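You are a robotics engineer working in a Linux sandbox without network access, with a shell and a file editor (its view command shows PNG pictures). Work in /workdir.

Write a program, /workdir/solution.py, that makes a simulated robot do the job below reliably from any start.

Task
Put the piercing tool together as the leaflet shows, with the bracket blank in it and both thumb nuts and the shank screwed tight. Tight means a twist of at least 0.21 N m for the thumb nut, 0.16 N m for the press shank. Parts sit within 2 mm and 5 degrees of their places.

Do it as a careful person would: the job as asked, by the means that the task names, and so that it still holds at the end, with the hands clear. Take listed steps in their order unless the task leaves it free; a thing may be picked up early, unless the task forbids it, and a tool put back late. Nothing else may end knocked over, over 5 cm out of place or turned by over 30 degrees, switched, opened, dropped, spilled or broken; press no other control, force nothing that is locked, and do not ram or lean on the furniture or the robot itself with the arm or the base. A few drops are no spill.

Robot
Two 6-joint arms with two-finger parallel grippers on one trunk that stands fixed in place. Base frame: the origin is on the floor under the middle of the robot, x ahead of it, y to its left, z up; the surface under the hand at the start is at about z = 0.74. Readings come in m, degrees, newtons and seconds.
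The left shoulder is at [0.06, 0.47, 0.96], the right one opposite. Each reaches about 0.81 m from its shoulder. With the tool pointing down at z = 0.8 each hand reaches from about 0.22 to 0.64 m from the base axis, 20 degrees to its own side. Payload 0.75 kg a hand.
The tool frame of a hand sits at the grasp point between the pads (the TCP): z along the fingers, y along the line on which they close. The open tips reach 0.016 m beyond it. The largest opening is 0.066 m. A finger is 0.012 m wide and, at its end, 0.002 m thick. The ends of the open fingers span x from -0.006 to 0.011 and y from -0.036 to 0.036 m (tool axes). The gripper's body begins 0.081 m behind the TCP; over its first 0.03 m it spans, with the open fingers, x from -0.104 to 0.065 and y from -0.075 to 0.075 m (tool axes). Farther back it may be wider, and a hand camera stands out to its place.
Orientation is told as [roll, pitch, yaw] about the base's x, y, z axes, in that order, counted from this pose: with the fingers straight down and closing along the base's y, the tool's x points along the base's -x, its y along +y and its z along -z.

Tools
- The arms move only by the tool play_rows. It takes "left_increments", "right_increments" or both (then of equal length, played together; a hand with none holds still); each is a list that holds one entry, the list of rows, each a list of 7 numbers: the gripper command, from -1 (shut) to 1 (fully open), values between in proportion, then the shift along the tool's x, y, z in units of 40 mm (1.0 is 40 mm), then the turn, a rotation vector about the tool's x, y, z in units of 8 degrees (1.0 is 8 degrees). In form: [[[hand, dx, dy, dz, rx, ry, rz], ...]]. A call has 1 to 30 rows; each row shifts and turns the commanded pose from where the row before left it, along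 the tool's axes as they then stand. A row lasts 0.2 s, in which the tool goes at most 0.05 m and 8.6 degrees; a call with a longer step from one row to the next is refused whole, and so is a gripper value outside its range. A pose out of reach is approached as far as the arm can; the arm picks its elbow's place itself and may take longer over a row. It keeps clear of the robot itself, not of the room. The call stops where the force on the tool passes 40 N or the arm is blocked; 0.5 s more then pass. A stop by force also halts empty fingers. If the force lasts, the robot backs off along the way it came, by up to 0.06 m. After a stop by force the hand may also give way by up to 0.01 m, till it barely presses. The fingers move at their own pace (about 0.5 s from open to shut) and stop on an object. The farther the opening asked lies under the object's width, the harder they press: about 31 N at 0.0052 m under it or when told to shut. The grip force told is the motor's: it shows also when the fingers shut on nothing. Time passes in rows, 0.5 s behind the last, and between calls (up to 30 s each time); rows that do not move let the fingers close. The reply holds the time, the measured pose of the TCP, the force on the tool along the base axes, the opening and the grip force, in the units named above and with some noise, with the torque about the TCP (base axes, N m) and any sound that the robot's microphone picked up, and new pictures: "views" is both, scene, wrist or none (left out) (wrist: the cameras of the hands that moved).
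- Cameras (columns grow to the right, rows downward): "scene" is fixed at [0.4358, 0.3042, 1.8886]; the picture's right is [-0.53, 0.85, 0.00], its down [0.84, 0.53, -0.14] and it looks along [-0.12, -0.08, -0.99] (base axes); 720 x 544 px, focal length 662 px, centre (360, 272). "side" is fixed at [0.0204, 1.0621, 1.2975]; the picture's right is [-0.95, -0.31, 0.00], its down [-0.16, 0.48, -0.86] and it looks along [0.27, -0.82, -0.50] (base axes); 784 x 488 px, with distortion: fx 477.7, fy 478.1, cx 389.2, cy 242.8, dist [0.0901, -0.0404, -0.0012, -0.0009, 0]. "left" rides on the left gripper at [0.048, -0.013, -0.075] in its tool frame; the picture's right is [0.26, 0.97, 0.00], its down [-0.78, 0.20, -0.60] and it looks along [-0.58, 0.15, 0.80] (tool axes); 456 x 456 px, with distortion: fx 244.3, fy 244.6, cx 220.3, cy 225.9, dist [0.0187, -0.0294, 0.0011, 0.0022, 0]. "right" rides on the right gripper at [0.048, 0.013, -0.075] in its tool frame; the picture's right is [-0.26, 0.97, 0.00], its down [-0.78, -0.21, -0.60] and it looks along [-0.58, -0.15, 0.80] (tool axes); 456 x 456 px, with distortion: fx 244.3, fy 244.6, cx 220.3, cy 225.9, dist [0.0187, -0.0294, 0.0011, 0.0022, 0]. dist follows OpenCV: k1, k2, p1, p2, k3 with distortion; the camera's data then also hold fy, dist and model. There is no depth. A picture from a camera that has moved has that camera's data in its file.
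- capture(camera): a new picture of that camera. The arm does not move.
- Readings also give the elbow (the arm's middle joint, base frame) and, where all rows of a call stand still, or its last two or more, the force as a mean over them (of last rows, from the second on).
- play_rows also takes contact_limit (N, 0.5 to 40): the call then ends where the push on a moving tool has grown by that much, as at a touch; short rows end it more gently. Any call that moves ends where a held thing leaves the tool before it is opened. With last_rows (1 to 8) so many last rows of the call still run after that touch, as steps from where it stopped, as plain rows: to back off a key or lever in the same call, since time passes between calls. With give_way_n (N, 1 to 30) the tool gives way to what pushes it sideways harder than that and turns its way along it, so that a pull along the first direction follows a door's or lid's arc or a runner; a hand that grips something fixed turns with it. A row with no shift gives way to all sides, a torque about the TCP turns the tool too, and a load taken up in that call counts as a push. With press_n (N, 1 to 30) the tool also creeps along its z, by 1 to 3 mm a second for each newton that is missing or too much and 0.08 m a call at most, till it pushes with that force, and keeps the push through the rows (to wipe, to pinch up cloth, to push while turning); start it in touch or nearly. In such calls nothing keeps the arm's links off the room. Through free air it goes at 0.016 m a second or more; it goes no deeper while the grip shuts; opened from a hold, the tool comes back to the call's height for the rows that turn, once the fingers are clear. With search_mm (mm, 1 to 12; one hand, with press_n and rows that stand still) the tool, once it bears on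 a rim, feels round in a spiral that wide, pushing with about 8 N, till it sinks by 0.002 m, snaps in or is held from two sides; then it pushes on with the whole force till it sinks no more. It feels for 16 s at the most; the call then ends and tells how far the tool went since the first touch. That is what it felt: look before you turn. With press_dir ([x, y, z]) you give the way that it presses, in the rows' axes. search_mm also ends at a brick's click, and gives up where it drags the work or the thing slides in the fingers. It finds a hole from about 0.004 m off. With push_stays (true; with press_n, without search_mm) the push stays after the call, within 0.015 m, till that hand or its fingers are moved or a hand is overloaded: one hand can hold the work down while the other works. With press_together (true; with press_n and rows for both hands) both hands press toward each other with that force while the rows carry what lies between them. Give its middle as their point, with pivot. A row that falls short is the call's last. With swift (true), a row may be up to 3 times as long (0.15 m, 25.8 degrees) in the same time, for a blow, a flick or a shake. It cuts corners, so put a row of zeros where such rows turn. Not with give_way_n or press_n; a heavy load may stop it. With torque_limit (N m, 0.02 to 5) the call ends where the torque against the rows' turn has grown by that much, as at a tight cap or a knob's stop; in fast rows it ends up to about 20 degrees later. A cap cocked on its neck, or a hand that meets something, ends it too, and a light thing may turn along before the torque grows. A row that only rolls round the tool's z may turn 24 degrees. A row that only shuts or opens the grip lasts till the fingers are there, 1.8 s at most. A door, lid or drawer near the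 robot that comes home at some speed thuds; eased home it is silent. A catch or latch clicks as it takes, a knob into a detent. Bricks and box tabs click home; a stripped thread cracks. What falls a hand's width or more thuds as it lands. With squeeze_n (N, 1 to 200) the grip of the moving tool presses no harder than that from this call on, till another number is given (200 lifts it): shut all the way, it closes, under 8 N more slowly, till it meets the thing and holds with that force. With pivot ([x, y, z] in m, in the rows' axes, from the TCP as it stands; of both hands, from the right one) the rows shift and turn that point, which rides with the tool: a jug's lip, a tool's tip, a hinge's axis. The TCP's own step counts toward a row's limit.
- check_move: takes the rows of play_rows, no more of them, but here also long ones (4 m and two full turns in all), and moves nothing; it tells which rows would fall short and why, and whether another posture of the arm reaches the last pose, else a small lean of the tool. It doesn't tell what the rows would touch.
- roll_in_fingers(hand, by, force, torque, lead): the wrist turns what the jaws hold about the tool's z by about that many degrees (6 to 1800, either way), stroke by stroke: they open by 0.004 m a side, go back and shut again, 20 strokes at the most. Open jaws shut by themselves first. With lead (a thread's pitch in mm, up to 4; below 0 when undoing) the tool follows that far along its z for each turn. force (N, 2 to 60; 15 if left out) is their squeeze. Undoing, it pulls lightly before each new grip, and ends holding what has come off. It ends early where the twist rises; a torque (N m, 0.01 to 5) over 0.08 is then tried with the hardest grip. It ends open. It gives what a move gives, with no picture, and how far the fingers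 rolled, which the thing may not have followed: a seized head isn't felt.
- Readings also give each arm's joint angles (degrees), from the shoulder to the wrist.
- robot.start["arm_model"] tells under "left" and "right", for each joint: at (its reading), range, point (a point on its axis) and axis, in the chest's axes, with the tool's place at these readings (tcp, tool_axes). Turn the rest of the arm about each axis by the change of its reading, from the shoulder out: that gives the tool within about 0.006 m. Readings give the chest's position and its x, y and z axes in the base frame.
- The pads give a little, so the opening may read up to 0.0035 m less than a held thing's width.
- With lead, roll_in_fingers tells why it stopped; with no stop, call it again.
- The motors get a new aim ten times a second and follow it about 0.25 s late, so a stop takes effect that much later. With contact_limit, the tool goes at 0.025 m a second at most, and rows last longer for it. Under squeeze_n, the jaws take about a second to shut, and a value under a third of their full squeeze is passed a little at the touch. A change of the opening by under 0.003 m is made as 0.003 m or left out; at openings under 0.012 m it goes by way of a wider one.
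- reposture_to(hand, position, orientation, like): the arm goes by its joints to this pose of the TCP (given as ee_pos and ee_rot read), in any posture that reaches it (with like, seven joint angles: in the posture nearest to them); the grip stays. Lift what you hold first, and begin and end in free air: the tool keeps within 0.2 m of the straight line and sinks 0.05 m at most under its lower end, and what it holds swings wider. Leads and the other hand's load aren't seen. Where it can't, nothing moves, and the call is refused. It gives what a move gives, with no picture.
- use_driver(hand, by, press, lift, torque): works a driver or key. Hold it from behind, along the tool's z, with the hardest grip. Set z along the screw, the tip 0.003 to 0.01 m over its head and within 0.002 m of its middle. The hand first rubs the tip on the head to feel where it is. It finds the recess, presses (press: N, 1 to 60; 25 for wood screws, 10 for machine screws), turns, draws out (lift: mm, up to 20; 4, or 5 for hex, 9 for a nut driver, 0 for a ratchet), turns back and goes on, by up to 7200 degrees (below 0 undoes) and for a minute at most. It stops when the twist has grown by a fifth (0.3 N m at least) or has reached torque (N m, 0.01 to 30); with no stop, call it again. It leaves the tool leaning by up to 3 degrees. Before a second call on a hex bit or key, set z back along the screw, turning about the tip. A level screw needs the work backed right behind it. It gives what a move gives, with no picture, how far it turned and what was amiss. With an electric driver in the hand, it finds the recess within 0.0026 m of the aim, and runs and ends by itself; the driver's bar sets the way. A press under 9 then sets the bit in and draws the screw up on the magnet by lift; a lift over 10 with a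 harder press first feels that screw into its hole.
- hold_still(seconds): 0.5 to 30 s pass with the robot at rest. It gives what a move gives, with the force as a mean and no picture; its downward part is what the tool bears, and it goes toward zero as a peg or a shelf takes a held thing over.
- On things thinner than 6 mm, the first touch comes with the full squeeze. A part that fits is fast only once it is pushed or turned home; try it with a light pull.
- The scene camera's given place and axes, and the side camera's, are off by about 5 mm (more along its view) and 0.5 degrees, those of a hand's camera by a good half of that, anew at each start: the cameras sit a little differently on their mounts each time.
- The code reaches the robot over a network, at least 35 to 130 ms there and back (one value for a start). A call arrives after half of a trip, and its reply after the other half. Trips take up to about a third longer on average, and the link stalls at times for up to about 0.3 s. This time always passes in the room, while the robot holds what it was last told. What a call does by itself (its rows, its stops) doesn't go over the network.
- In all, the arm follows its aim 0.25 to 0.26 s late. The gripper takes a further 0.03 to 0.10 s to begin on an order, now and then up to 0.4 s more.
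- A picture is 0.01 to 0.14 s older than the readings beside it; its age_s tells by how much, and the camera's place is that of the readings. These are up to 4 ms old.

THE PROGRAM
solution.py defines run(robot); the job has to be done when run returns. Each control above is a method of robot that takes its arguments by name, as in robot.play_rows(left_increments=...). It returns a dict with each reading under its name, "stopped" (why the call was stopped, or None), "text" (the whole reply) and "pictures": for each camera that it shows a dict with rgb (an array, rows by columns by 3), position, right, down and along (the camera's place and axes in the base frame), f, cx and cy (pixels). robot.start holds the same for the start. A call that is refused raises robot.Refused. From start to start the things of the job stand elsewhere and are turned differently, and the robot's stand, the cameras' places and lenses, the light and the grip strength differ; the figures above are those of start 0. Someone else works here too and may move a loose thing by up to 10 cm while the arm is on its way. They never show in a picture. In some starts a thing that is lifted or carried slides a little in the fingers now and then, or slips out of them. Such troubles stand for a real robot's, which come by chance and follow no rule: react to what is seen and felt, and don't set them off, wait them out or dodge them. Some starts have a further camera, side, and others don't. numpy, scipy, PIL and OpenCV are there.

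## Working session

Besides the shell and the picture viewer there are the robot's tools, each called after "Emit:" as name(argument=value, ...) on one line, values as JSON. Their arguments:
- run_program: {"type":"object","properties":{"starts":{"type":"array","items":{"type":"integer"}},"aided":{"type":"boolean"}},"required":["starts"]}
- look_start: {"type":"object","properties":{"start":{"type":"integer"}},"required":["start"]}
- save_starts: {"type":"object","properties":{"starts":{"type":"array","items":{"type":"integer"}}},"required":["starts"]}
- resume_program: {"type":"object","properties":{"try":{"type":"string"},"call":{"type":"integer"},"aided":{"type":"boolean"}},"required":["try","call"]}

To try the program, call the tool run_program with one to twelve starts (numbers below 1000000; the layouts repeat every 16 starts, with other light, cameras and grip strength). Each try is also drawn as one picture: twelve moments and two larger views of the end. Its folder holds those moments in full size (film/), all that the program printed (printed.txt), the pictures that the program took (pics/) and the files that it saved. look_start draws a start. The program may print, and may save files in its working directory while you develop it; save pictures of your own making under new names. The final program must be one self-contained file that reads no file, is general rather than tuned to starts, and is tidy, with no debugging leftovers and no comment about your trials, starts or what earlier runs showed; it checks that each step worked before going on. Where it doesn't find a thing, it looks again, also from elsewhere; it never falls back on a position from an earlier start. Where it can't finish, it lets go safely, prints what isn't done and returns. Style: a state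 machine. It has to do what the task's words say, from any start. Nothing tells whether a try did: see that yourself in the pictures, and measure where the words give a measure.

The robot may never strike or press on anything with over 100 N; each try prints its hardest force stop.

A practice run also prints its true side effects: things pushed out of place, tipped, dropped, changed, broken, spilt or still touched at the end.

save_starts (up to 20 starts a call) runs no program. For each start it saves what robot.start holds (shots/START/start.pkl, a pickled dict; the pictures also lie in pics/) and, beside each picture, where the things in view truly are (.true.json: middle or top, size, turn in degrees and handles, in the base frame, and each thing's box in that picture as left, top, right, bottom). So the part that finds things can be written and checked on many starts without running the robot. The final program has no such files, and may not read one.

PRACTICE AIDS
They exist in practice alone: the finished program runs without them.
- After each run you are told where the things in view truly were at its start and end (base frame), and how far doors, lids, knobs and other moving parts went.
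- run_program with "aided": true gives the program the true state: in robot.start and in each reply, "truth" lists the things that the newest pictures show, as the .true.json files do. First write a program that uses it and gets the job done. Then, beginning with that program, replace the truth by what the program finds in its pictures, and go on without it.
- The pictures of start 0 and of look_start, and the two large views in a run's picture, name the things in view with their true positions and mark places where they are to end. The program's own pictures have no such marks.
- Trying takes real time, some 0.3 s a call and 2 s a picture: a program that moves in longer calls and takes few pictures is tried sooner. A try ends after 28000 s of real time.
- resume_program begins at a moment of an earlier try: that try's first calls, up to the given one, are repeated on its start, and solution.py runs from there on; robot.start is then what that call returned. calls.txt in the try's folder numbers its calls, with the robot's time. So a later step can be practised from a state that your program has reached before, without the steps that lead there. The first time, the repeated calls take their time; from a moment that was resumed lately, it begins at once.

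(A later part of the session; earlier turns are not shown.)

```bash
cd /workdir && cat src/s50_table.py src/s35_fit.py src/s30_picture.py
```

```text
# ------------------------------------------------------------------ finding things on the table

CELL = 2 * MM
MAP_CORNER, MAP_SIZE = np.array([-0.1, -0.9]), (560, 950)  # rows run along x, columns along y
MAP_POINTS = np.dstack([*np.meshgrid(*[c + CELL * np.arange(n) for c, n in zip(MAP_CORNER, MAP_SIZE)], indexing="ij"),
                        np.full(MAP_SIZE, TABLE)]).astype(np.float32)


def disc(radius):
    size = 2 * int(round(radius / CELL)) + 1
    return cv2.getStructuringElement(cv2.MORPH_ELLIPSE, (size, size))


def fill_hull(image, cells, value=1):
    """Fills the convex hull of (row, column) points, given with fractions."""
    hull = cv2.convexHull(np.round(np.clip(cells[:, ::-1], -8000, 8000) * 16).astype(np.int32))
    cv2.fillConvexPoly(image, hull, value, cv2.LINE_8, 4)


def ramp(values, low, high):
    return np.clip((values - low) / (high - low), 0, 1).astype(np.float32)


class Find:
    """A kind of thing that may rest at a place, with how well its silhouette explains what is seen there."""

    def __init__(self, kind, rest, place, gain, likeness):
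        self.kind, self.rest, self.place, self.gain, self.likeness = kind, rest, place, gain, likeness
        self.pose = rest.at(*place)


class TableView:
    """A picture laid out on the table's plane, with a measure of what is not bare wood."""

    def __init__(self, picture, camera, screens):
        self.eye = camera[:3, 3]
        seen = carry(inverse(camera), MAP_POINTS)
        pixels = picture.project(seen)
        sharp = (np.linalg.norm(seen, axis=2) * np.sqrt(np.linalg.norm(seen, axis=2) / (self.eye[2] - TABLE))
                 < 3.4 * MM * picture.focal[0])
        self.known = picture.covers(pixels) & (seen[..., 2] > 0.02) & sharp
        for shape, T, margin in screens:
            self.known &= ~self.silhouette(shape, T, margin)
        self.in_sight = self.known.copy()
        logs = np.log(picture.sample(cv2.GaussianBlur(picture.rgb, (0, 0), 0.8), pixels) + 8)
        warmth, greenness = logs[..., 0] - logs[..., 2], 2 * logs[..., 1] - logs[..., 0] - logs[..., 2]
        x, y = MAP_POINTS[..., 0], MAP_POINTS[..., 1]
        middle = self.known & (x > 0.2) & (x < 0.75) & (y > -0.4) & (y < 0.7)
        if middle.sum() < 500:
            middle = np.ones(MAP_SIZE, bool)
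        wood = middle & (warmth > np.percentile(warmth[middle], 80) - 0.15)
        warmth, greenness = warmth - np.median(warmth[wood]), greenness - np.median(greenness[wood])
        self.wood = self._largest_areas(self.known & (np.abs(warmth) < 0.12) & (np.abs(greenness) < 0.09))
        top = np.zeros(MAP_SIZE, np.uint8)
        if self.wood.any():
            fill_hull(top, np.argwhere(self.wood & ~ndimage.binary_erosion(self.wood)))
        self.top = top > 0
        self.known &= cv2.erode(top, disc(4 * MM)) > 0
        light, weight = logs.mean(2), self.wood.astype(np.float32)
        near = [cv2.blur(m, (17, 17)) + 0.01 * cv2.blur(m, (81, 81)) for m in (light * weight, weight)]
        self.light = light - near[0] / np.maximum(near[1], 1e-6)
        glare = ramp(logs[..., 0], np.log(235), np.log(255))
        brass, red = ramp(greenness + 0.12 * glare, 0.09, 0.22), ramp(-greenness, 0.25, 0.5)
        self.matter = np.max([ramp(-warmth, 0.07, 0.27), ramp(-self.light, 0.35, 0.7), ramp(self.light, 0.2, 0.45), brass, red], 0)
        blinding = ramp(logs.min(2), np.log(205), np.log(240))  # either metal may mirror the lamp
        self.colours = {"brass": np.maximum(brass, blinding), "yellow": brass, "red": red,
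                        "steel": np.clip(self.matter - brass - red, 0, 1), "orange": ramp(warmth, 0.05, 0.12) * (1 - brass) * (1 - red)}

    @staticmethod
    def _largest_areas(mask):
        _, labels, stats, _ = cv2.connectedComponentsWithStats(cv2.morphologyEx(mask.astype(np.uint8), cv2.MORPH_OPEN, disc(4 * MM)))
        return (labels > 0) & (stats[labels, cv2.CC_STAT_AREA] * CELL ** 2 > 0.004)

    def _cast(self, shape, T):
        """For each solid, the cells on which its corners fall as seen from the eye."""
        for corners, _ in shape.solids:
            points = carry(T, corners)
            stretch = (self.eye[2] - TABLE) / np.maximum(self.eye[2] - points[:, 2:], 4 * MM)
            yield (self.eye[:2] + (points[:, :2] - self.eye[:2]) * stretch - MAP_CORNER) / CELL

    def silhouette(self, shape, T, margin=0.0):
        mask = np.zeros(MAP_SIZE, np.uint8)
        for cells in self._cast(shape, T):
            fill_hull(mask, cells)
        return (cv2.dilate(mask, disc(margin)) if margin else mask) > 0

    def _template(self, shape, T):
        """The softened silhouette with a border, and the cell at which it begins."""
        solids = list(self._cast(shape, T))
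        cells = np.vstack(solids)
        low = np.maximum(np.floor(cells.min(0)).astype(int) - 5, -200)
        size = np.minimum(np.ceil(cells.max(0)).astype(int) + 6, np.array(MAP_SIZE) + 200) - low
        fine = 3 if size.max() < 150 else 1
        mask = np.zeros(np.maximum(size, 1) * fine, np.float32)
        for cells in solids:
            fill_hull(mask, (cells - low + 0.5) * fine - 0.5)
        mask = cv2.resize(mask, None, fx=1 / fine, fy=1 / fine, interpolation=cv2.INTER_AREA)
        return cv2.GaussianBlur(mask, (0, 0), 0.6), low

    @staticmethod
    def _window(image, low, size):
        return cv2.warpAffine(image, np.array([[1.0, 0, -low[1]], [0, 1.0, -low[0]]]), (int(size[1]), int(size[0])),
                              flags=cv2.INTER_NEAREST)

    def match(self, kind, rest, place, reach, yaws, free):
        """The best place for kind within reach of place, judged on the free cells; None if nothing there is like it."""
        weight = free.astype(np.float32)
        matter = (self.colours["orange"] if kind.colour == "orange" else self.matter) * weight
        least_seen, slack, best = 0.12 if kind is LEAFLET else 0.62, np.ceil(np.ones(2) * reach / CELL).astype(int), None
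        for yaw in yaws:
            template, low = self._template(kind.shape, rest.at(place[0], place[1], yaw))
            window = low - slack, np.array(template.shape) + 2 * slack
            overlap = cv2.matchTemplate(self._window(matter, *window), template, cv2.TM_CCORR)
            energy = np.maximum(cv2.matchTemplate(self._window(weight, *window), template ** 2, cv2.TM_CCORR), 1e-3)
            seen = energy / max((template ** 2).sum(), 1e-3)
            gain = np.where(seen > least_seen, overlap ** 2 / energy * (1 if kind is LEAFLET else np.sqrt(seen)), 0)
            step = np.array(np.unravel_index(gain.argmax(), gain.shape))
            if gain.max() > (best[0] if best else 0):
                best = gain.max(), yaw, step - slack, template, low, overlap[tuple(step)], energy[tuple(step)]
        if best is None:
            return None
        gain, yaw, step, template, low, overlap, energy = best
        around = self._window(matter, low + step, template.shape) * cv2.dilate((template > 0.5).astype(np.uint8), disc(8 * MM))
        likeness = overlap / np.sqrt(energy * (around ** 2).sum() + 1e-6)
        share, yellow = ((self._window(self.colours[name] * weight, low + step, template.shape) * template).sum() / overlap
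                         for name in (kind.colour, "yellow"))
        if overlap < (0.4 if energy < 250 else 0.6) * energy or likeness < 0.72:
            return None
        if share < (0.2 if kind.colour == "brass" else 0.4) or (kind.colour == "steel" and kind is not LEAFLET and yellow > 0.15):
            return None
        return Find(kind, rest, (*(np.array(place[:2]) + step * CELL), yaw), gain * rest.odds, likeness)

    def match_all_ways(self, kind, rest, place, reach, free):
        stride = np.clip(4 * MM / kind.shape.radius, 4 * DEG, 12 * DEG)
        yaws = np.arange(-125, -54, 5) * DEG if kind is LEAFLET else np.arange(0, rest.period + 1e-6, stride)
        find = self.match(kind, rest, place, reach, yaws, free)
        for _ in range(2):
            if find:
                yaws = find.place[2] + (np.linspace(-1, 1, 7) * stride if rest.period else np.zeros(1))
                find = self.match(kind, rest, find.place, 0.15 * kind.shape.radius + 4 * MM, yaws, free)
        return find

    def search(self, kinds, free):
        """What rests on the free cells: of the kinds, those that explain the patches there best."""
        finds, free, tried = [], free.copy(), {}
        for _ in range(3):
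            rivals = []
            for colour in sorted({kind.colour for kind in kinds}):
                patches = cv2.morphologyEx(((self.colours[colour] > 0.4) & free).astype(np.uint8), cv2.MORPH_CLOSE, disc(2 * MM))
                for column, row, columns, rows, area in cv2.connectedComponentsWithStats(patches)[2][1:]:
                    key = colour, column, row, columns, rows, area
                    if area >= 14 and key not in tried:
                        tried[key] = self._explain([k for k in kinds if k.colour == colour], key, free)
                        rivals += tried[key]
            for find in sorted(rivals, key=lambda rival: -rival.gain):
                cells = self.silhouette(find.kind.shape, find.pose)
                if find.kind is LEAFLET:
                    fits = all(other.kind is not LEAFLET for other in finds)
                else:
                    fits = (free & cells).sum() > 0.7 * (self.known & cells).sum() and (
                        find.kind.shape.radius > 40 * MM or self.shows(find.kind.shape, find.pose, 0.55 if find.likeness > 0.9 else 0.85))
                if fits:
                    finds.append(find)
                    free &= ~self.silhouette(find.kind.shape, find.pose, 12 * MM if find.kind is LEAFLET else 4 * MM)
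        return finds

    def _explain(self, kinds, patch, free):
        _, column, row, columns, rows, area = patch
        middle = MAP_CORNER + CELL * np.array([row + rows / 2, column + columns / 2])
        finds = []
        for kind in kinds:
            for rest in [rest for rest in kind.rests if rest.odds]:
                height = carry(rest.pose, kind.shape.middle)[2] * (kind is not LEAFLET)
                place = middle + (self.eye[:2] - middle) * min(height / (self.eye[2] - TABLE), 0.8)
                size = self._template(kind.shape, rest.at(*place, -90 * DEG))[0].sum()
                if (0.1 if kind is LEAFLET else 0.3) * size < area < 14 * size:
                    reach = CELL * np.array([rows, columns]) / 2 + 0.25 * kind.shape.radius
                    finds.append(self.match_all_ways(kind, rest, place, reach, free))
        return [find for find in finds if find]

    def shows(self, shape, T, share=0.85):
        """Whether that share of a thing there, with the table round it, would be in plain view."""
        cells = self.silhouette(shape, T, 6 * MM)
        return (cells & self.known).sum() > share * cells.sum()

    def bare(self, shape, T, reach):
        """Whether nothing within reach of there fills such a thing's silhouette."""
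        template, low = self._template(shape, T)
        slack = int(reach / CELL)
        matter = np.maximum(self.matter, self.colours["orange"])
        window = self._window(np.where(self.known, matter, np.float32(0.5)), low - slack, np.array(template.shape) + 2 * slack)
        return cv2.matchTemplate(window, template, cv2.TM_CCORR).max() < 0.3 * (template ** 2).sum()

    def lightness(self, shape, T):
        cells = self.silhouette(shape, T) & self.known
        return float(np.median(self.light[cells])) if cells.any() else 0.0


# ------------------------------------------------------------------ fitting a shape's edges to a picture

class Outline:
    """The edges that a shape at the pose T (camera's frame) should show, with their motion in the picture."""

    def __init__(self, picture, shape, T, hidden):
        self.picture, self.shape = picture, shape
        eye = inverse(T)[:3, 3]
        points, tangents = shape.edges(eye)
        seen = carry(T, points)
        keep = np.nonzero((seen[:, 2] > 15 * MM) & picture.covers(picture.project(seen), 4))[0]
        keep = keep[~shape.hides(points[keep], eye)]
        keep = keep[~hidden(seen[keep])]
        self.points, self.tangents = points[keep], tangents[keep]
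        self.move_to(T)
        self.in_view = self.spans.sum() >= 20

    def move_to(self, T):
        self.pose = T
        seen = carry(T, self.points)
        self.pixels = self.picture.project(seen)
        slopes = np.stack([self.picture.project(seen + 1e-5 * axis) - self.pixels for axis in np.eye(3)], 2) / 1e-5
        run = np.einsum("nij,nj->ni", slopes, self.tangents @ T[:3, :3].T) * self.shape.spacing * MM
        self.spans = np.linalg.norm(run, axis=1) + 1e-9
        self.normals = run[:, ::-1] * [-1, 1] / self.spans[:, None]
        self.motion = np.concatenate([slopes, np.cross((seen - T[:3, 3])[:, None], slopes)], 2)
        self.across = np.einsum("ni,nij->nj", self.normals, self.motion)

    def likely_steps(self, root, count):
        """The best distinct steps of a grid over the spread root @ root.T, and whether that grid was coarse."""
        picks = np.searchsorted(np.cumsum(self.spans), (np.arange(110) + 0.5) / 110 * self.spans.sum())
        _, sizes, ways = np.linalg.svd(self.across[picks] @ root / np.sqrt(len(picks)), full_matrices=False)
        stride = 0.9
        while np.prod(2 * np.floor(3.2 * sizes / stride) + 1) > 40000:
            stride *= 1.1
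        reach = np.floor(3.2 * sizes / stride)
        grid = np.stack(np.meshgrid(*[np.arange(-n, n + 1) for n in reach]), -1).reshape(-1, 6)
        steps = grid * stride / np.maximum(sizes, 1e-9)
        inside = (steps ** 2).sum(1) < 3.6 ** 2
        grid, steps = grid[inside], steps[inside] @ ways
        shifts = (steps.astype(np.float32) @ (self.motion[picks] @ root).reshape(-1, 6).T.astype(np.float32))
        spots = (shifts + (self.pixels[picks].ravel() + 0.5).astype(np.float32)).astype(np.int32)
        turn = np.round(np.arctan2(self.normals[picks, 1], self.normals[picks, 0]) / (np.pi / 8)).astype(int) % 8
        merit = self.picture.ridges(self.shape.shading)[
            turn, spots[:, 1::2].clip(0, self.picture.height - 1), spots[:, ::2].clip(0, self.picture.width - 1)].mean(1)
        merit -= 0.005 * (steps ** 2).sum(1)
        best = []
        while len(best) < count and merit.max() > max(0.05, 0.75 * (best[0][0] if best else 0)):
            k = merit.argmax()
            best.append((merit[k], steps[k]))
            merit[((grid - grid[k]) ** 2).sum(1) * stride ** 2 < 4] = -1
        return [step for _, step in best] or [np.zeros(6)], stride > 1.3

    def settle(self, expected, root, reaches):
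        """Moves the pose onto the picture's edges; sets share, the part of the outline that was found."""
        for reach in reaches:
            offsets, sure = self.picture.nearest_edges(self.pixels, self.normals, reach, self.shape.shading)
            weights = sure * np.minimum(self.spans / 4, 1) / 0.35 ** 2 / (1 + (offsets / (0.4 * reach)) ** 2) ** 2
            self.information = self.across.T @ (self.across * weights[:, None])
            self.pull = self.across.T @ (weights * offsets) + self.information @ between(expected, self.pose)
            self.deviation = np.linalg.solve(np.eye(6) + root.T @ self.information @ root, root.T @ self.pull)
            self.found = sure * np.exp(-0.5 * (offsets / 0.8) ** 2)
            self.move_to(nudged(expected, root @ self.deviation))
        self.share = float(self.found @ self.spans / self.spans.sum())
        self.merit = self.share - 0.004 * self.deviation @ self.deviation
        return self

    @property
    def explained(self):
        """About how many pixels of the picture's edges it accounts for; edges that fall together count once."""
        mask, half = np.zeros((self.picture.height, self.picture.width), np.uint8), self.normals[:, ::-1] * [0.5, -0.5] * self.spans[:, None]
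        strokes = np.stack([self.pixels - half, self.pixels + half], 1)[self.found > 0.4]
        cv2.polylines(mask, np.round(16 * strokes).astype(np.int32), False, 1, 3, cv2.LINE_8, 4)
        return mask.sum() / 5

    @property
    def worth(self):
        """How well it does against outlines of other shapes: the edges that it accounts for, less some for those it misses."""
        return self.explained - self.spans.sum() * (0.35 * (1 - self.share) + 0.004 * self.deviation @ self.deviation)


def fit_outline(picture, shape, expected, spread, hidden):
    """The outline that fits best near the expected pose, or None where too little of it is in view."""
    values, vectors = np.linalg.eigh(spread)
    root = vectors * np.sqrt(np.maximum(values, 0))

    def settled(T, reaches):
        outline = Outline(picture, shape, T, hidden)
        return outline.settle(expected, root, reaches) if outline.in_view else None

    centre, best = Outline(picture, shape, expected, hidden), None
    for scale in (1.0, 0.3):
        if not centre.in_view:
            break
        steps, coarse = centre.likely_steps(scale * root, 4)
        rivals = [settled(nudged(centre.pose, scale * root @ step), (3, 2, 2, 1.5)) for step in steps] + [best]
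        centre = best = max(filter(None, rivals), key=lambda outline: outline.merit, default=None)
        if best is None or not coarse:
            break
    return best and settled(best.pose, (2, 1.5, 1.5))


# ------------------------------------------------------------------ pictures

BLOOM = 0.39  # pixels by which blur moves an edge of full contrast towards its dark side


class Picture:
    """One picture with its lens; points are given in the camera's own frame."""

    def __init__(self, data):
        self.rgb = np.asarray(data["rgb"], np.float32)
        self.height, self.width = self.rgb.shape[:2]
        self.focal = np.array([data["f"], data.get("fy", data["f"])], float)
        self.centre = np.array([data["cx"], data["cy"]], float) - 0.5
        self.dist = np.array(data.get("dist", np.zeros(5)), float)
        self.told_pose = pose(Rotation.from_matrix(
            np.array([data["right"], data["down"], data["along"]], float).T).as_matrix(), data["position"])
        red, green, blue = np.log(cv2.GaussianBlur(self.rgb, (0, 0), 0.9) + 25).transpose(2, 0, 1)
        self.tones = np.dstack([cv2.GaussianBlur(0.4 * self.rgb.sum(2), (0, 0), 0.6),
                                130 * (red - blue), 65 * (2 * green - red - blue)])
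        self._ridges = {}

    def project(self, points):
        flat = points[..., :2] / np.maximum(points[..., 2:], 1e-3)
        flat = np.clip(flat, -1.6, 1.6)
        x, y = flat[..., 0], flat[..., 1]
        k1, k2, p1, p2, k3 = self.dist
        rr = x * x + y * y
        near = np.minimum(rr, 2.0)
        k = 1 + near * (k1 + near * (k2 + near * k3))
        bent = np.stack([x * k + 2 * p1 * x * y + p2 * (rr + 2 * x * x),
                         y * k + p1 * (rr + 2 * y * y) + 2 * p2 * x * y], -1)
        return bent * self.focal + self.centre

    def covers(self, pixels, border=2):
        u, v = pixels[..., 0], pixels[..., 1]
        return (u > border) & (v > border) & (u < self.width - 1 - border) & (v < self.height - 1 - border)

    @staticmethod
    def sample(image, pixels):
        """The image's values at a 2-D array of pixels."""
        return cv2.remap(image, pixels.astype(np.float32), None, cv2.INTER_LINEAR, borderMode=cv2.BORDER_REPLICATE)

    def ridges(self, shading):
        """For eight directions of the normal: how surely an edge passes each pixel or close by."""
        if shading not in self._ridges:
            tones = self.tones * np.array([shading, 1, 1], np.float32)
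            gx, gy = cv2.Sobel(tones, -1, 1, 0) / 8, cv2.Sobel(tones, -1, 0, 1) / 8
            xx, xy, yy = (gx * gx).sum(2), (gx * gy).sum(2), (gy * gy).sum(2)
            slope, angle = np.sqrt(xx + yy), 0.5 * np.arctan2(2 * xy, xx - yy)
            pixels = np.dstack(np.meshgrid(np.arange(self.width), np.arange(self.height)))
            across = np.dstack([np.cos(angle), np.sin(angle)])
            crest = (slope >= self.sample(slope, pixels + across)) & (slope >= self.sample(slope, pixels - across))
            ridge, maps = crest * sureness(slope), []
            for k in range(8):
                thin = (ridge * np.cos(angle - k * np.pi / 8) ** 8).astype(np.float32)
                near = cv2.dilate(thin, None)
                maps.append(np.maximum(thin, np.maximum(0.75 * near, 0.3 * cv2.dilate(near, None))))
            self._ridges[shading] = np.array(maps)
        return self._ridges[shading]

    def nearest_edges(self, pixels, normals, reach, shading):
        """For each pixel the offset along its normal to the likeliest edge, and how sure that edge is."""
        offsets = np.arange(-reach - 1, reach + 1.01, 0.5)
        line = pixels[:, None] + offsets[:, None] * normals[:, None]
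        along = normals[:, None, ::-1] * [-1, 1]
        profile = sum(self.sample(self.tones, line + k * along) for k in (-1, 0, 1)) * [shading / 3, 1 / 3, 1 / 3]
        slope, offsets = np.linalg.norm(profile[:, 2:] - profile[:, :-2], axis=2), offsets[1:-1]
        crest = (slope[:, 1:-1] > slope[:, :-2]) & (slope[:, 1:-1] >= slope[:, 2:])
        merit = crest * np.sqrt(slope[:, 1:-1]) * np.exp(-(offsets[1:-1] / reach) ** 2)
        best, rows = merit.argmax(1) + 1, np.arange(len(pixels))
        before, peak, after = slope[rows, best - 1], slope[rows, best], slope[rows, best + 1]
        between_samples = np.clip(0.25 * (before - after) / np.minimum(before - 2 * peak + after, -1e-6), -0.25, 0.25)
        found = offsets[best] + between_samples
        behind, ahead = self.sample(self.tones, pixels[:, None] + (found[:, None] + [-2, 2])[..., None] * normals[:, None])[..., 0].T + 8
        return found + BLOOM * (ahead - behind) / (ahead + behind), (merit.max(1) > 0) * sureness(peak)


def sureness(slope):
    """From 0 for a slope that grain or wood could make to 1 for a clear edge."""
    return np.clip((slope - 2.0) / 6.0, 0, 1)
```

```bash
cd /workdir && cat src/s20_shape.py src/s25_parts.py src/s45_arm.py src/s47_hand.py
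```

```text
# ------------------------------------------------------------------ shapes

def rectangle(x0, x1, y0, y1, z):
    return np.array([[x0, y0, z], [x1, y0, z], [x1, y1, z], [x0, y1, z]], float)


def ring(x, y, z, radius, count):
    a = np.arange(count) * 2 * np.pi / count
    return np.stack([x + radius * np.cos(a), y + radius * np.sin(a), np.full(count, float(z))], 1)


class Shape:
    """The edges that a thing shows and the convex solids that it fills; built in mm, kept in m."""

    def __init__(self, spacing=2.0, shading=1.0):
        self.spacing = spacing
        self.shading = shading  # how much brightness counts beside colour in finding the edges
        self.points = np.zeros((0, 3))
        self.tangents = np.zeros((0, 3))
        self.cones = []
        self.solids = []

    def _add_edge(self, points, tangents):
        self.points = np.vstack([self.points, points * MM])
        self.tangents = np.vstack([self.tangents, tangents])

    def _shares(self, span):
        count = int(span / self.spacing + 0.137) + 1
        return (np.arange(count)[:, None] + 0.5) / count

    def line(self, a, b):
        a, b = np.array(a, float), np.array(b, float)
        shares = self._shares(length(b - a))
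        self._add_edge(a + shares * (b - a), np.tile((b - a) / length(b - a), (len(shares), 1)))
        return self

    def loop(self, corners):
        for a, b in zip(corners, np.roll(corners, -1, 0)):
            self.line(a, b)
        return self

    def circle(self, x, y, z, radius):
        unit = ring(0, 0, 0, 1, max(12, len(self._shares(2 * np.pi * radius))))
        self._add_edge([x, y, z] + radius * unit, np.cross(UP, unit))
        return self

    def solid(self, corners):
        corners = np.asarray(corners, float) * MM
        planes = ConvexHull(corners).equations
        first = np.unique(planes.round(7), axis=0, return_index=True)[1]
        self.solids.append((corners, planes[first]))
        return self

    def prism(self, bottom, top):
        for a, b in zip(bottom, top):
            self.line(a, b)
        return self.loop(bottom).loop(top).solid(np.vstack([bottom, top]))

    def box(self, x0, x1, y0, y1, z0, z1):
        return self.prism(rectangle(x0, x1, y0, y1, z0), rectangle(x0, x1, y0, y1, z1))

    def cone(self, z0, r0, z1, r1, x=0.0, y=0.0, rims=(True, True)):
        for z, r, shown in ((z0, r0, rims[0]), (z1, r1, rims[1])):
            if shown:
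                self.circle(x, y, z, r)
        shares = self._shares(z1 - z0)
        self.cones.append((np.array([x, y, z0, r0, z1, r1]) * MM, shares))
        return self.solid(np.vstack([ring(x, y, z0, r0, 16), ring(x, y, z1, r1, 16)]))

    def edges(self, eye):
        """Points and tangents of all edges, with the outlines of round parts as seen from eye."""
        points, tangents = [self.points], [self.tangents]
        for (x, y, z0, r0, z1, r1), shares in self.cones:
            dx, dy = eye[0] - x, eye[1] - y
            cosine = (r0 + (r1 - r0) * (eye[2] - z0) / (z1 - z0)) / max(np.hypot(dx, dy), 1e-9)
            if abs(cosine) >= 1:
                continue
            for side in (1, -1):
                a = np.arctan2(dy, dx) + side * np.arccos(cosine)
                low = np.array([x + r0 * np.cos(a), y + r0 * np.sin(a), z0])
                high = np.array([x + r1 * np.cos(a), y + r1 * np.sin(a), z1])
                points.append(low + shares * (high - low))
                tangents.append(np.tile((high - low) / length(high - low), (len(shares), 1)))
        return np.vstack(points), np.vstack(tangents)

    def hides(self, points, eye, grown=0.0):
        """Which of the points lie behind or in one of the solids as seen from eye."""
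        hidden = np.zeros(len(points), bool)
        spans = np.linalg.norm(points - eye, axis=1)
        rays = (points - eye) / spans[:, None]
        for corners, planes in self.solids:
            middle = corners.mean(0)
            size = np.linalg.norm(corners - middle, axis=1).max() + 2 * grown
            near = ~hidden & (length(middle - eye) ** 2 - (rays @ (middle - eye)) ** 2 < size ** 2)
            if near.any():
                rate = rays[near] @ planes[:, :3].T
                meet = (grown - planes[:, :3] @ eye - planes[:, 3]) / np.where(np.abs(rate) < 1e-12, 1e-12, rate)
                enter = np.where(rate <= -1e-12, meet, 0).max(1)
                leave = np.minimum(np.where(rate > -1e-12, meet, np.inf).min(1), spans[near])
                hidden[near] = leave - np.maximum(enter, 0) > 0.3 * MM
        return hidden

    def corners(self):
        return np.vstack([corners for corners, _ in self.solids])

    def middle(self):
        return (self.corners.min(0) + self.corners.max(0)) / 2

    def radius(self):
        return np.linalg.norm(self.corners - self.middle, axis=1).max()


# ------------------------------------------------------------------ the things of the job (mm)

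POST_X, PUNCH_X = 84.0, 41.2


def base_shape():
    shape = Shape(3).box(-109.75, 109.75, -44.85, 44.85, 1.3, 17.5)
    for end in (1, -1):
        x = end * POST_X
        shape.cone(17.5, 6, 97.9, 6, x, rims=(False, False)).cone(97.9, 6, 101.1, 3.95, x, rims=(False, False))
        shape.cone(101.1, 3.95, 113.7, 3.95, x, rims=(False, False)).cone(113.7, 3.95, 115.7, 2.95, x, rims=(False, True))
        shape.circle(end * PUNCH_X, 0, 18, 3.8)
        shape.box(end * 109.75, end * 131.6, -11.8, 11.8, 1.3, 6.45).cone(6.45, 4.3, 8.9, 4.3, end * 122, rims=(False, True))
        shape.prism(rectangle(end * 64.9, end * 70, -14, 14, 18), rectangle(end * 66.35, end * 70, -14, 14, 24.75))
        for side in (1, -1):
            shape.prism(rectangle(end * 34, end * 58, side * 23, side * 30, 18),
                        rectangle(end * 34, end * 58, side * 24.35, side * 30, 24.75))
    return shape


def die_plate_shape():
    shape = Shape(2).box(-63.75, 63.75, -21.7, 21.7, 0, 12.2).box(-31.3, 31.3, -9, 9, 12.2, 30.2)
    shape.prism(rectangle(-31.3, 31.3, -9, 9, 30.2), rectangle(-29.35, 29.35, -9, 9, 33.15))
    for end in (1, -1):
        shape.circle(end * PUNCH_X, 0, 12.2, 8.6)
        for side in (1, -1):
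            shape.prism(rectangle(end * 17, end * 28, side * 6.35, side * 9, 33.15),
                        rectangle(end * 17, end * 28, side * 8, side * 9, 37.95))
    return shape


def blank_shape():
    def sheet(corners, thickness):
        shape.solid(np.vstack([corners, np.array(corners) - thickness]))

    shape, top, foot = Shape(1.5), 21.0, 1.8
    strip, tab = rectangle(-33, 33, -5.7, 5.7, top), rectangle(4, 12, 5.7, 10.3, top)
    sheet(strip, [0, 0, 1])
    sheet(tab, [0, 0, 1])
    sheet([(x, 10.3, z) for x in (4, 12) for z in (12, top)], [0, 1, 0])
    shape.loop(strip).line(tab[2], tab[3])
    for x in (4, 12):
        shape.line((x, 5.7, top), (x, 10.3, top)).line((x, 10.3, top), (x, 10.3, 12))
    for end in (1, -1):
        sheet([(end * 33.2, y, z) for y in (-5.7, 5.7) for z in (0, top)], [end, 0, 0])
        sheet(rectangle(end * 33, end * 44, -7.5, 7.5, foot), [0, 0, foot])
        sheet(rectangle(end * 42.8, end * 52.3, -16, 16, foot), [0, 0, foot])
        for side in (1, -1):
            ear = np.array([(52.9, 8), (52.9, 14.45), (50.9, 16.45), (44.4, 16.45), (42.4, 14.45), (42.4, 9)]) * [end, side]
            for a, b in zip(ear, ear[1:]):
                shape.line((*a, foot), (*b, foot))
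            shape.line((end * 33, side * 5.7, top), (end * 33.8, side * 5.7, foot))
            shape.line((end * 35, side * 7.7, foot), (end * 40, side * 7.7, foot))
            shape.circle(end * 47.8, side * 11.6, foot, 1.93)
    return shape


def plate_shape(half_width, height, holes):
    shape = Shape(3).box(-99.8, 99.8, -half_width, half_width, 0, height)
    for x, radius in holes:
        shape.circle(x, 0, height, radius).circle(-x, 0, height, radius)
    return shape


def tube_shape(height, radius, bore):
    return Shape(1.2).cone(0, radius, height, radius).circle(0, 0, height, bore)


def punch_shape():
    shape = Shape(1, shading=0.6).cone(0, 2.2, 5, 2.2, rims=(True, False)).cone(5, 2.2, 9, 3.9, rims=(False, False))
    shape.cone(9, 3.9, 38, 3.9, rims=(False, False)).cone(38, 6.9, 47, 6.9, rims=(True, False))
    return shape.cone(47, 6.9, 48, 6.1, rims=(False, True))


def nut_shape():
    return Shape(1.2).cone(0, 7, 4.7, 7, rims=(True, False)).cone(4.7, 14.6, 14.6, 14.6).circle(0, 0, 0, 4.15).circle(0, 0, 14.6, 4.15)


def shank_shape():
    shape = Shape(1.5).cone(0, 13.2, 26, 13.2).cone(26, 10.1, 34, 10.1, rims=(False, False))
    return shape.cone(34, 13.2, 42.4, 13.2, rims=(True, False)).cone(42.4, 13.2, 44, 11.6, rims=(False, True))


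def leaflet_shape():
    board = np.array([(-210, -72, 1), (210, -72, 1), (210, 45, 287), (-210, 45, 287)], float)
    return Shape(8).loop(board).solid(np.vstack([board, board + [0, 4, 0]])).solid(
        [(x, y, z) for x in (-200, 200) for y, z in ((-66, 0), (72, 0), (10, 190))])


def finger_shape(opening):
    """Both fingers in the tool's frame."""
    shape = Shape(2)
    for side in (1, -1):
        y = opening / MM / 2
        tip = rectangle(-1.9, 8.4, side * y, side * (y + 0.1), 16.5)
        knuckle = rectangle(-20, 18, side * (y + 4.9), side * (y + 25.3), -35)
        for a, b in zip(tip, knuckle):
            shape.line(a, b)
        shape.line(tip[0], tip[1]).solid(np.vstack([tip, knuckle]))
        for x in (-10, 8.6):
            shape.line((1.9, side * (y + 1.7), -1.4), (x, side * (y + 4.9), -35))
        shape.solid(np.vstack([knuckle, rectangle(-26, 18, side * (y + 4), side * (y + 30), -70)]))
    return shape


# ------------------------------------------------------------------ driving an arm

ROW_SHIFT, ROW_TURN, ROWS_PER_CALL = 40 * MM, 8 * DEG, 30
SAG = np.array([0, 0.16, 0.14, 0.5, 0.5, 0]) * DEG  # for each N m of load
PLAY, PLAY_UNDER_LOAD = np.array([[0.27, 0.22, 0.2, 0, 0, 0], [0, 0.07, 0.09, 0, 0, 0]]) * DEG
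LEARNING = np.array([0.7, 0.7, 0.7, 0.35, 0.35, 0.35])
MOST_BIAS = np.array([1, 1.2, 1.6, 2, 2, 2]) * DEG  # beyond that, something is in the way
UNMOVED = np.array([0.04, 0.04, 0.05, 0, 0, 0]) * DEG


class Arm:
    """Moves one arm, in the terms of its own readings, and makes up for the sag and the play of its joints.

    A joint follows its aim only once that leads it by the joint's play. What the joints are off beyond that is
    learnt as bias. The commanded pose is kept count of, since rows only tell how it is to change.
    """

    def __init__(self, robot, side):
        self.robot, self.side = robot, side
        self.grip, self.payload = 1.0, 0.0
        self.bias, self.heading = np.zeros(6), np.zeros(6)
        self.note(robot.start)
        self.aim, self.aim_known = self.joints, False

    def note(self, reply):
        side = self.side
        mirror = -1 if side == "left" else 1
        q = np.radians(reply[side + "_joint angles"])[[0, 1, 3, 4, 5, 6]] * [mirror, 1, 1, mirror, 1, mirror]
        told = pose(Rotation.from_euler("xyz", reply[side + "_ee_rot"], degrees=True).as_matrix() @ TOOL_DOWN,
                    reply[side + "_ee_pos"])
        weights = np.array([8, 8, 8, 1, 1, 1])
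        J = jacobian(side, q) * weights[:, None]
        self.joints = q + np.linalg.solve(J.T @ J + np.eye(6), J.T @ (weights * between(tool_at(side, q), told)))
        self.opening = reply[side + "_opening"]
        self.force = np.array(reply[side + "_contact_force"], float)
        self.reply = reply

    def _aim_for(self, q, heading):
        load = gravity_load(self.side, q) - 1.3 * self.payload * jacobian(self.side, q)[2]
        return q - SAG * load - self.bias + heading * (PLAY + PLAY_UNDER_LOAD * np.abs(load))

    def softness(self):
        """How far the tool stays over its aim for each newton that holds it up."""
        return 1.3 * SAG @ jacobian(self.side, self.joints)[2] ** 2

    def guess_aim(self):
        """For after a call that has moved the commanded pose by itself."""
        self.aim, self.aim_known = self._aim_for(self.joints, 0), False

    def reset_aim(self):
        """Commands the present aim outright; for free air."""
        T = tool_at(self.side, self.aim)
        self.note(self.robot.reposture_to(
            hand=self.side, position=T[:3, 3].tolist(), like=self.reply[self.side + "_joint angles"],
            orientation=Rotation.from_matrix(T[:3, :3] @ TOOL_DOWN).as_euler("xyz", degrees=True).tolist()))
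        self.bias, self.aim_known = np.zeros(6), True

    def _timed(self, path, pace):
        """One point of path for each row: at most pace apart, and closer at both ends."""
        path = np.vstack([self.joints, path])
        poses = [tool_at(self.side, q) for q in path]
        steps = np.array([between(A, B) for A, B in zip(poses, poses[1:])])
        spans = np.max([np.linalg.norm(steps[:, :3], axis=1), np.linalg.norm(steps[:, 3:], axis=1) * pace / (7.5 * DEG),
                        np.abs(np.diff(path, axis=0)).max(1) * pace / (9 * DEG)], 0)
        along = np.concatenate([[0], np.cumsum(spans + 1e-9)])
        for count in range(1, 400):
            sizes = np.minimum(np.minimum(np.arange(count) + 1, count - np.arange(count)) * 12 * MM, pace)
            if sizes.sum() >= along[-1]:
                break
        marks = np.cumsum(sizes) * along[-1] / sizes.sum()
        return np.stack([np.interp(marks, along, joint) for joint in path.T], 1)

    def _rows_along(self, path):
        """For each row: the row, the aim that it leads to and the joints that are then due."""
        rows, last, due, self.heading = [], self.aim, self.joints, np.zeros(6)
        for q in path:
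            moves = np.abs(q - due) >= UNMOVED
            self.heading = np.where(moves, np.sign(q - due), self.heading)
            due = np.where(moves, q, due)
            aim = self._aim_for(due, self.heading)
            step = between(tool_at(self.side, last), tool_at(self.side, aim))
            count = int(max(length(step[:3]) / (1.2 * ROW_SHIFT), length(step[3:]) / (1.05 * ROW_TURN))) + 1
            aims = np.linspace(last, aim, count + 1)
            for start, end in zip(aims, aims[1:]):
                A = tool_at(self.side, start)
                step = between(A, tool_at(self.side, end))
                row = np.concatenate([[self.grip], step[:3] @ A[:3, :3] / ROW_SHIFT, step[3:] @ A[:3, :3] / ROW_TURN])
                rows.append((row.tolist(), end, due))
            last = aim
        return rows

    def play(self, rows, **options):
        self.note(self.robot.play_rows(**{self.side + "_increments": [rows]}, **options))
        return self.reply["stopped"]

    def follow(self, path, pace=36 * MM, **options):
        """Passes along the joints of path; returns why it was stopped, or None."""
        plan = self._rows_along(self._timed(path, pace))
        for first in range(0, len(plan), ROWS_PER_CALL):
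            rows, aims, dues = zip(*plan[first:first + ROWS_PER_CALL])
            stopped = self.play(list(rows), **options)
            if stopped or "out of reach" in self.reply["text"] or np.abs(self.joints - dues[-1]).max() > 8 * DEG:
                self.guess_aim()
                return stopped or "the " + self.side + " arm fell short"
            self.aim = aims[-1]
        self.bias = np.clip(self.bias + LEARNING * (self.joints - dues[-1]), -MOST_BIAS, MOST_BIAS)
        return None

    def relax(self):
        """Aims at where the arm is, so that no joint presses on."""
        self.follow([self.joints])

    def roll(self, angle):
        """Turns the last joint alone; returns why it was stopped, or None."""
        count = int(abs(angle) / (21 * DEG)) + 1
        stopped = self.play([[self.grip, 0.0, 0.0, 0.0, 0.0, 0.0, angle / count / ROW_TURN]] * count)
        self.aim = self.aim + [0, 0, 0, 0, 0, angle]
        if stopped:
            self.guess_aim()
        return stopped

    @property
    def twist(self):
        """The torque (N m) with which the wrist turns clockwise, as seen along the fingers."""
        return -tool_at(self.side, self.joints)[:3, 2] @ self.reply[self.side + "_ft_torque"]

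    def grips(self, width):
        return -4.5 * MM < self.opening - width < 2.5 * MM

    def set_opening(self, opening, **options):
        self.grip = float(np.clip(2 * opening / WIDEST - 1, -1, 1))
        self.rest(**options)

    def rest(self, rows=1, **options):
        return self.play([[self.grip] + [0.0] * 6] * rows, **options)

    def capture(self):
        """A picture from the hand's camera, taken once the arm has come to rest."""
        for _ in range(4):
            before = tool_at(self.side, self.joints)
            self.rest(views="wrist")
            if length(between(before, tool_at(self.side, self.joints))[:3]) < 1.5 * MM:
                break
        return Picture(self.reply["pictures"][self.side])


# ------------------------------------------------------------------ where a hand truly is

JOINT_ERRORS = np.array([0.8, 1.2, 2.0, 2.0, 3.0, 2.5]) * DEG
JOINT_GIVE = np.array([0.0, 0.1, 0.15, 0.5, 0.5, 0.0]) * DEG  # for each N m
DRIFT, DRIFT_RANGE = spread_of(0.8, 0.25), 0.08
ARM_ERRORS = linalg.block_diag(np.diag(JOINT_ERRORS ** 2), np.diag(JOINT_GIVE ** 2), DRIFT)


class Hand(Arm):
    """An arm with its errors: an offset and some give in each joint, and a drift that changes along the way."""
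    size = 18

    def __init__(self, robot, side, belief):
        self.belief, self.errors = belief, np.zeros(18)
        self.read_pose = None
        belief.add(self, ARM_ERRORS)
        super().__init__(robot, side)
        mount = inverse(self.read_pose) @ Picture(robot.start["pictures"][side]).told_pose
        self.camera = Frame(self, mount, spread_of(2.5, 0.3))
        self.held = None

    def note(self, reply):
        super().note(reply)
        before, self.read_pose = self.read_pose, tool_at(self.side, self.joints)
        if before is not None:
            step = between(before, self.read_pose)
            self.forget_drift(length(step[:3]) + 0.1 * length(step[3:]))

    def forget_drift(self, way):
        kept = np.concatenate([np.ones(12), np.full(6, np.exp(-way / DRIFT_RANGE))])
        self.belief.redefine(self, kept[:, None] * self.belief.rows_of(self),
                             linalg.block_diag(np.zeros((12, 12)), (1 - kept[-1] ** 2) * DRIFT))
        self.correct((kept - 1) * self.errors)

    def unlearn(self):
        self.belief.redefine(self, 0 * self.belief.rows_of(self), ARM_ERRORS)
        self.correct(-self.errors)

    def correct(self, step):
        self.errors = self.errors + step
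        self.__dict__.pop("pose", None)

    def joint_errors(self, q):
        return self.errors[:6] + self.errors[6:12] * gravity_load(self.side, q)

    @property
    def true_joints(self):
        return self.joints + self.joint_errors(self.joints)

    def pose(self):
        return nudged(tool_at(self.side, self.true_joints), self.errors[12:])

    def rows(self):
        J = jacobian(self.side, self.true_joints)
        return np.hstack([J, J * gravity_load(self.side, self.joints), np.eye(6)]) @ self.belief.rows_of(self)

    @property
    def business_end(self):
        """The point of the tool's frame that meets things first: the foot of what it holds, or the fingertips."""
        return self.held.local[:3, 3] if self.held else np.array([PAD_MIDDLE, 0, TIPS])

    def hold(self, thing):
        self.held, self.payload = thing, thing.kind.weight if thing else 0.0

    def reading_at(self, T):
        """The joints' readings at which the tool truly is at T."""
        q = joints_for(self.side, nudged(T, -self.errors[12:]))
        return q - self.joint_errors(q)

    def line_to(self, T, point):
        """The readings along the straight way of the tool to T, where the point of its frame has to be right."""
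        step = between(self.pose, T)
        if length(step[:3]) < 14 * MM and length(step[3:]) < 4 * DEG:
            return [self._short_step(step, point)]
        count = int(length(step[:3]) / (8 * MM) + length(step[3:]) / (3 * DEG)) + 1
        return [self.reading_at(nudged(self.pose, step * (k + 1) / count)) for k in range(count)]

    def _short_step(self, step, point):
        """Leaves a big joint at rest, above all one that would have to turn back, where a slight lean makes up for it."""
        scale = lever(self.pose[:3, :3] @ point) / np.array([[0.2 * MM] * 2 + [0.9 * MM] + [0.5 * DEG] * 2 + [0.2 * DEG]]).T
        J, wanted, rivals = scale @ jacobian(self.side, self.true_joints), scale @ step, []
        for used in np.ndindex(2, 2, 2):
            used = np.array(used + (1, 1, 1))
            change = used * np.linalg.solve((J * used).T @ (J * used) + np.eye(6) / (20 * DEG) ** 2, (J * used).T @ wanted)
            cost = length(J @ change - wanted) ** 2 + 0.4 * used.sum() + 1.5 * (change * self.heading < 0)[:3].sum()
            rivals.append((cost, self.joints + change))
        return min(rivals, key=lambda rival: rival[0])[1]
```

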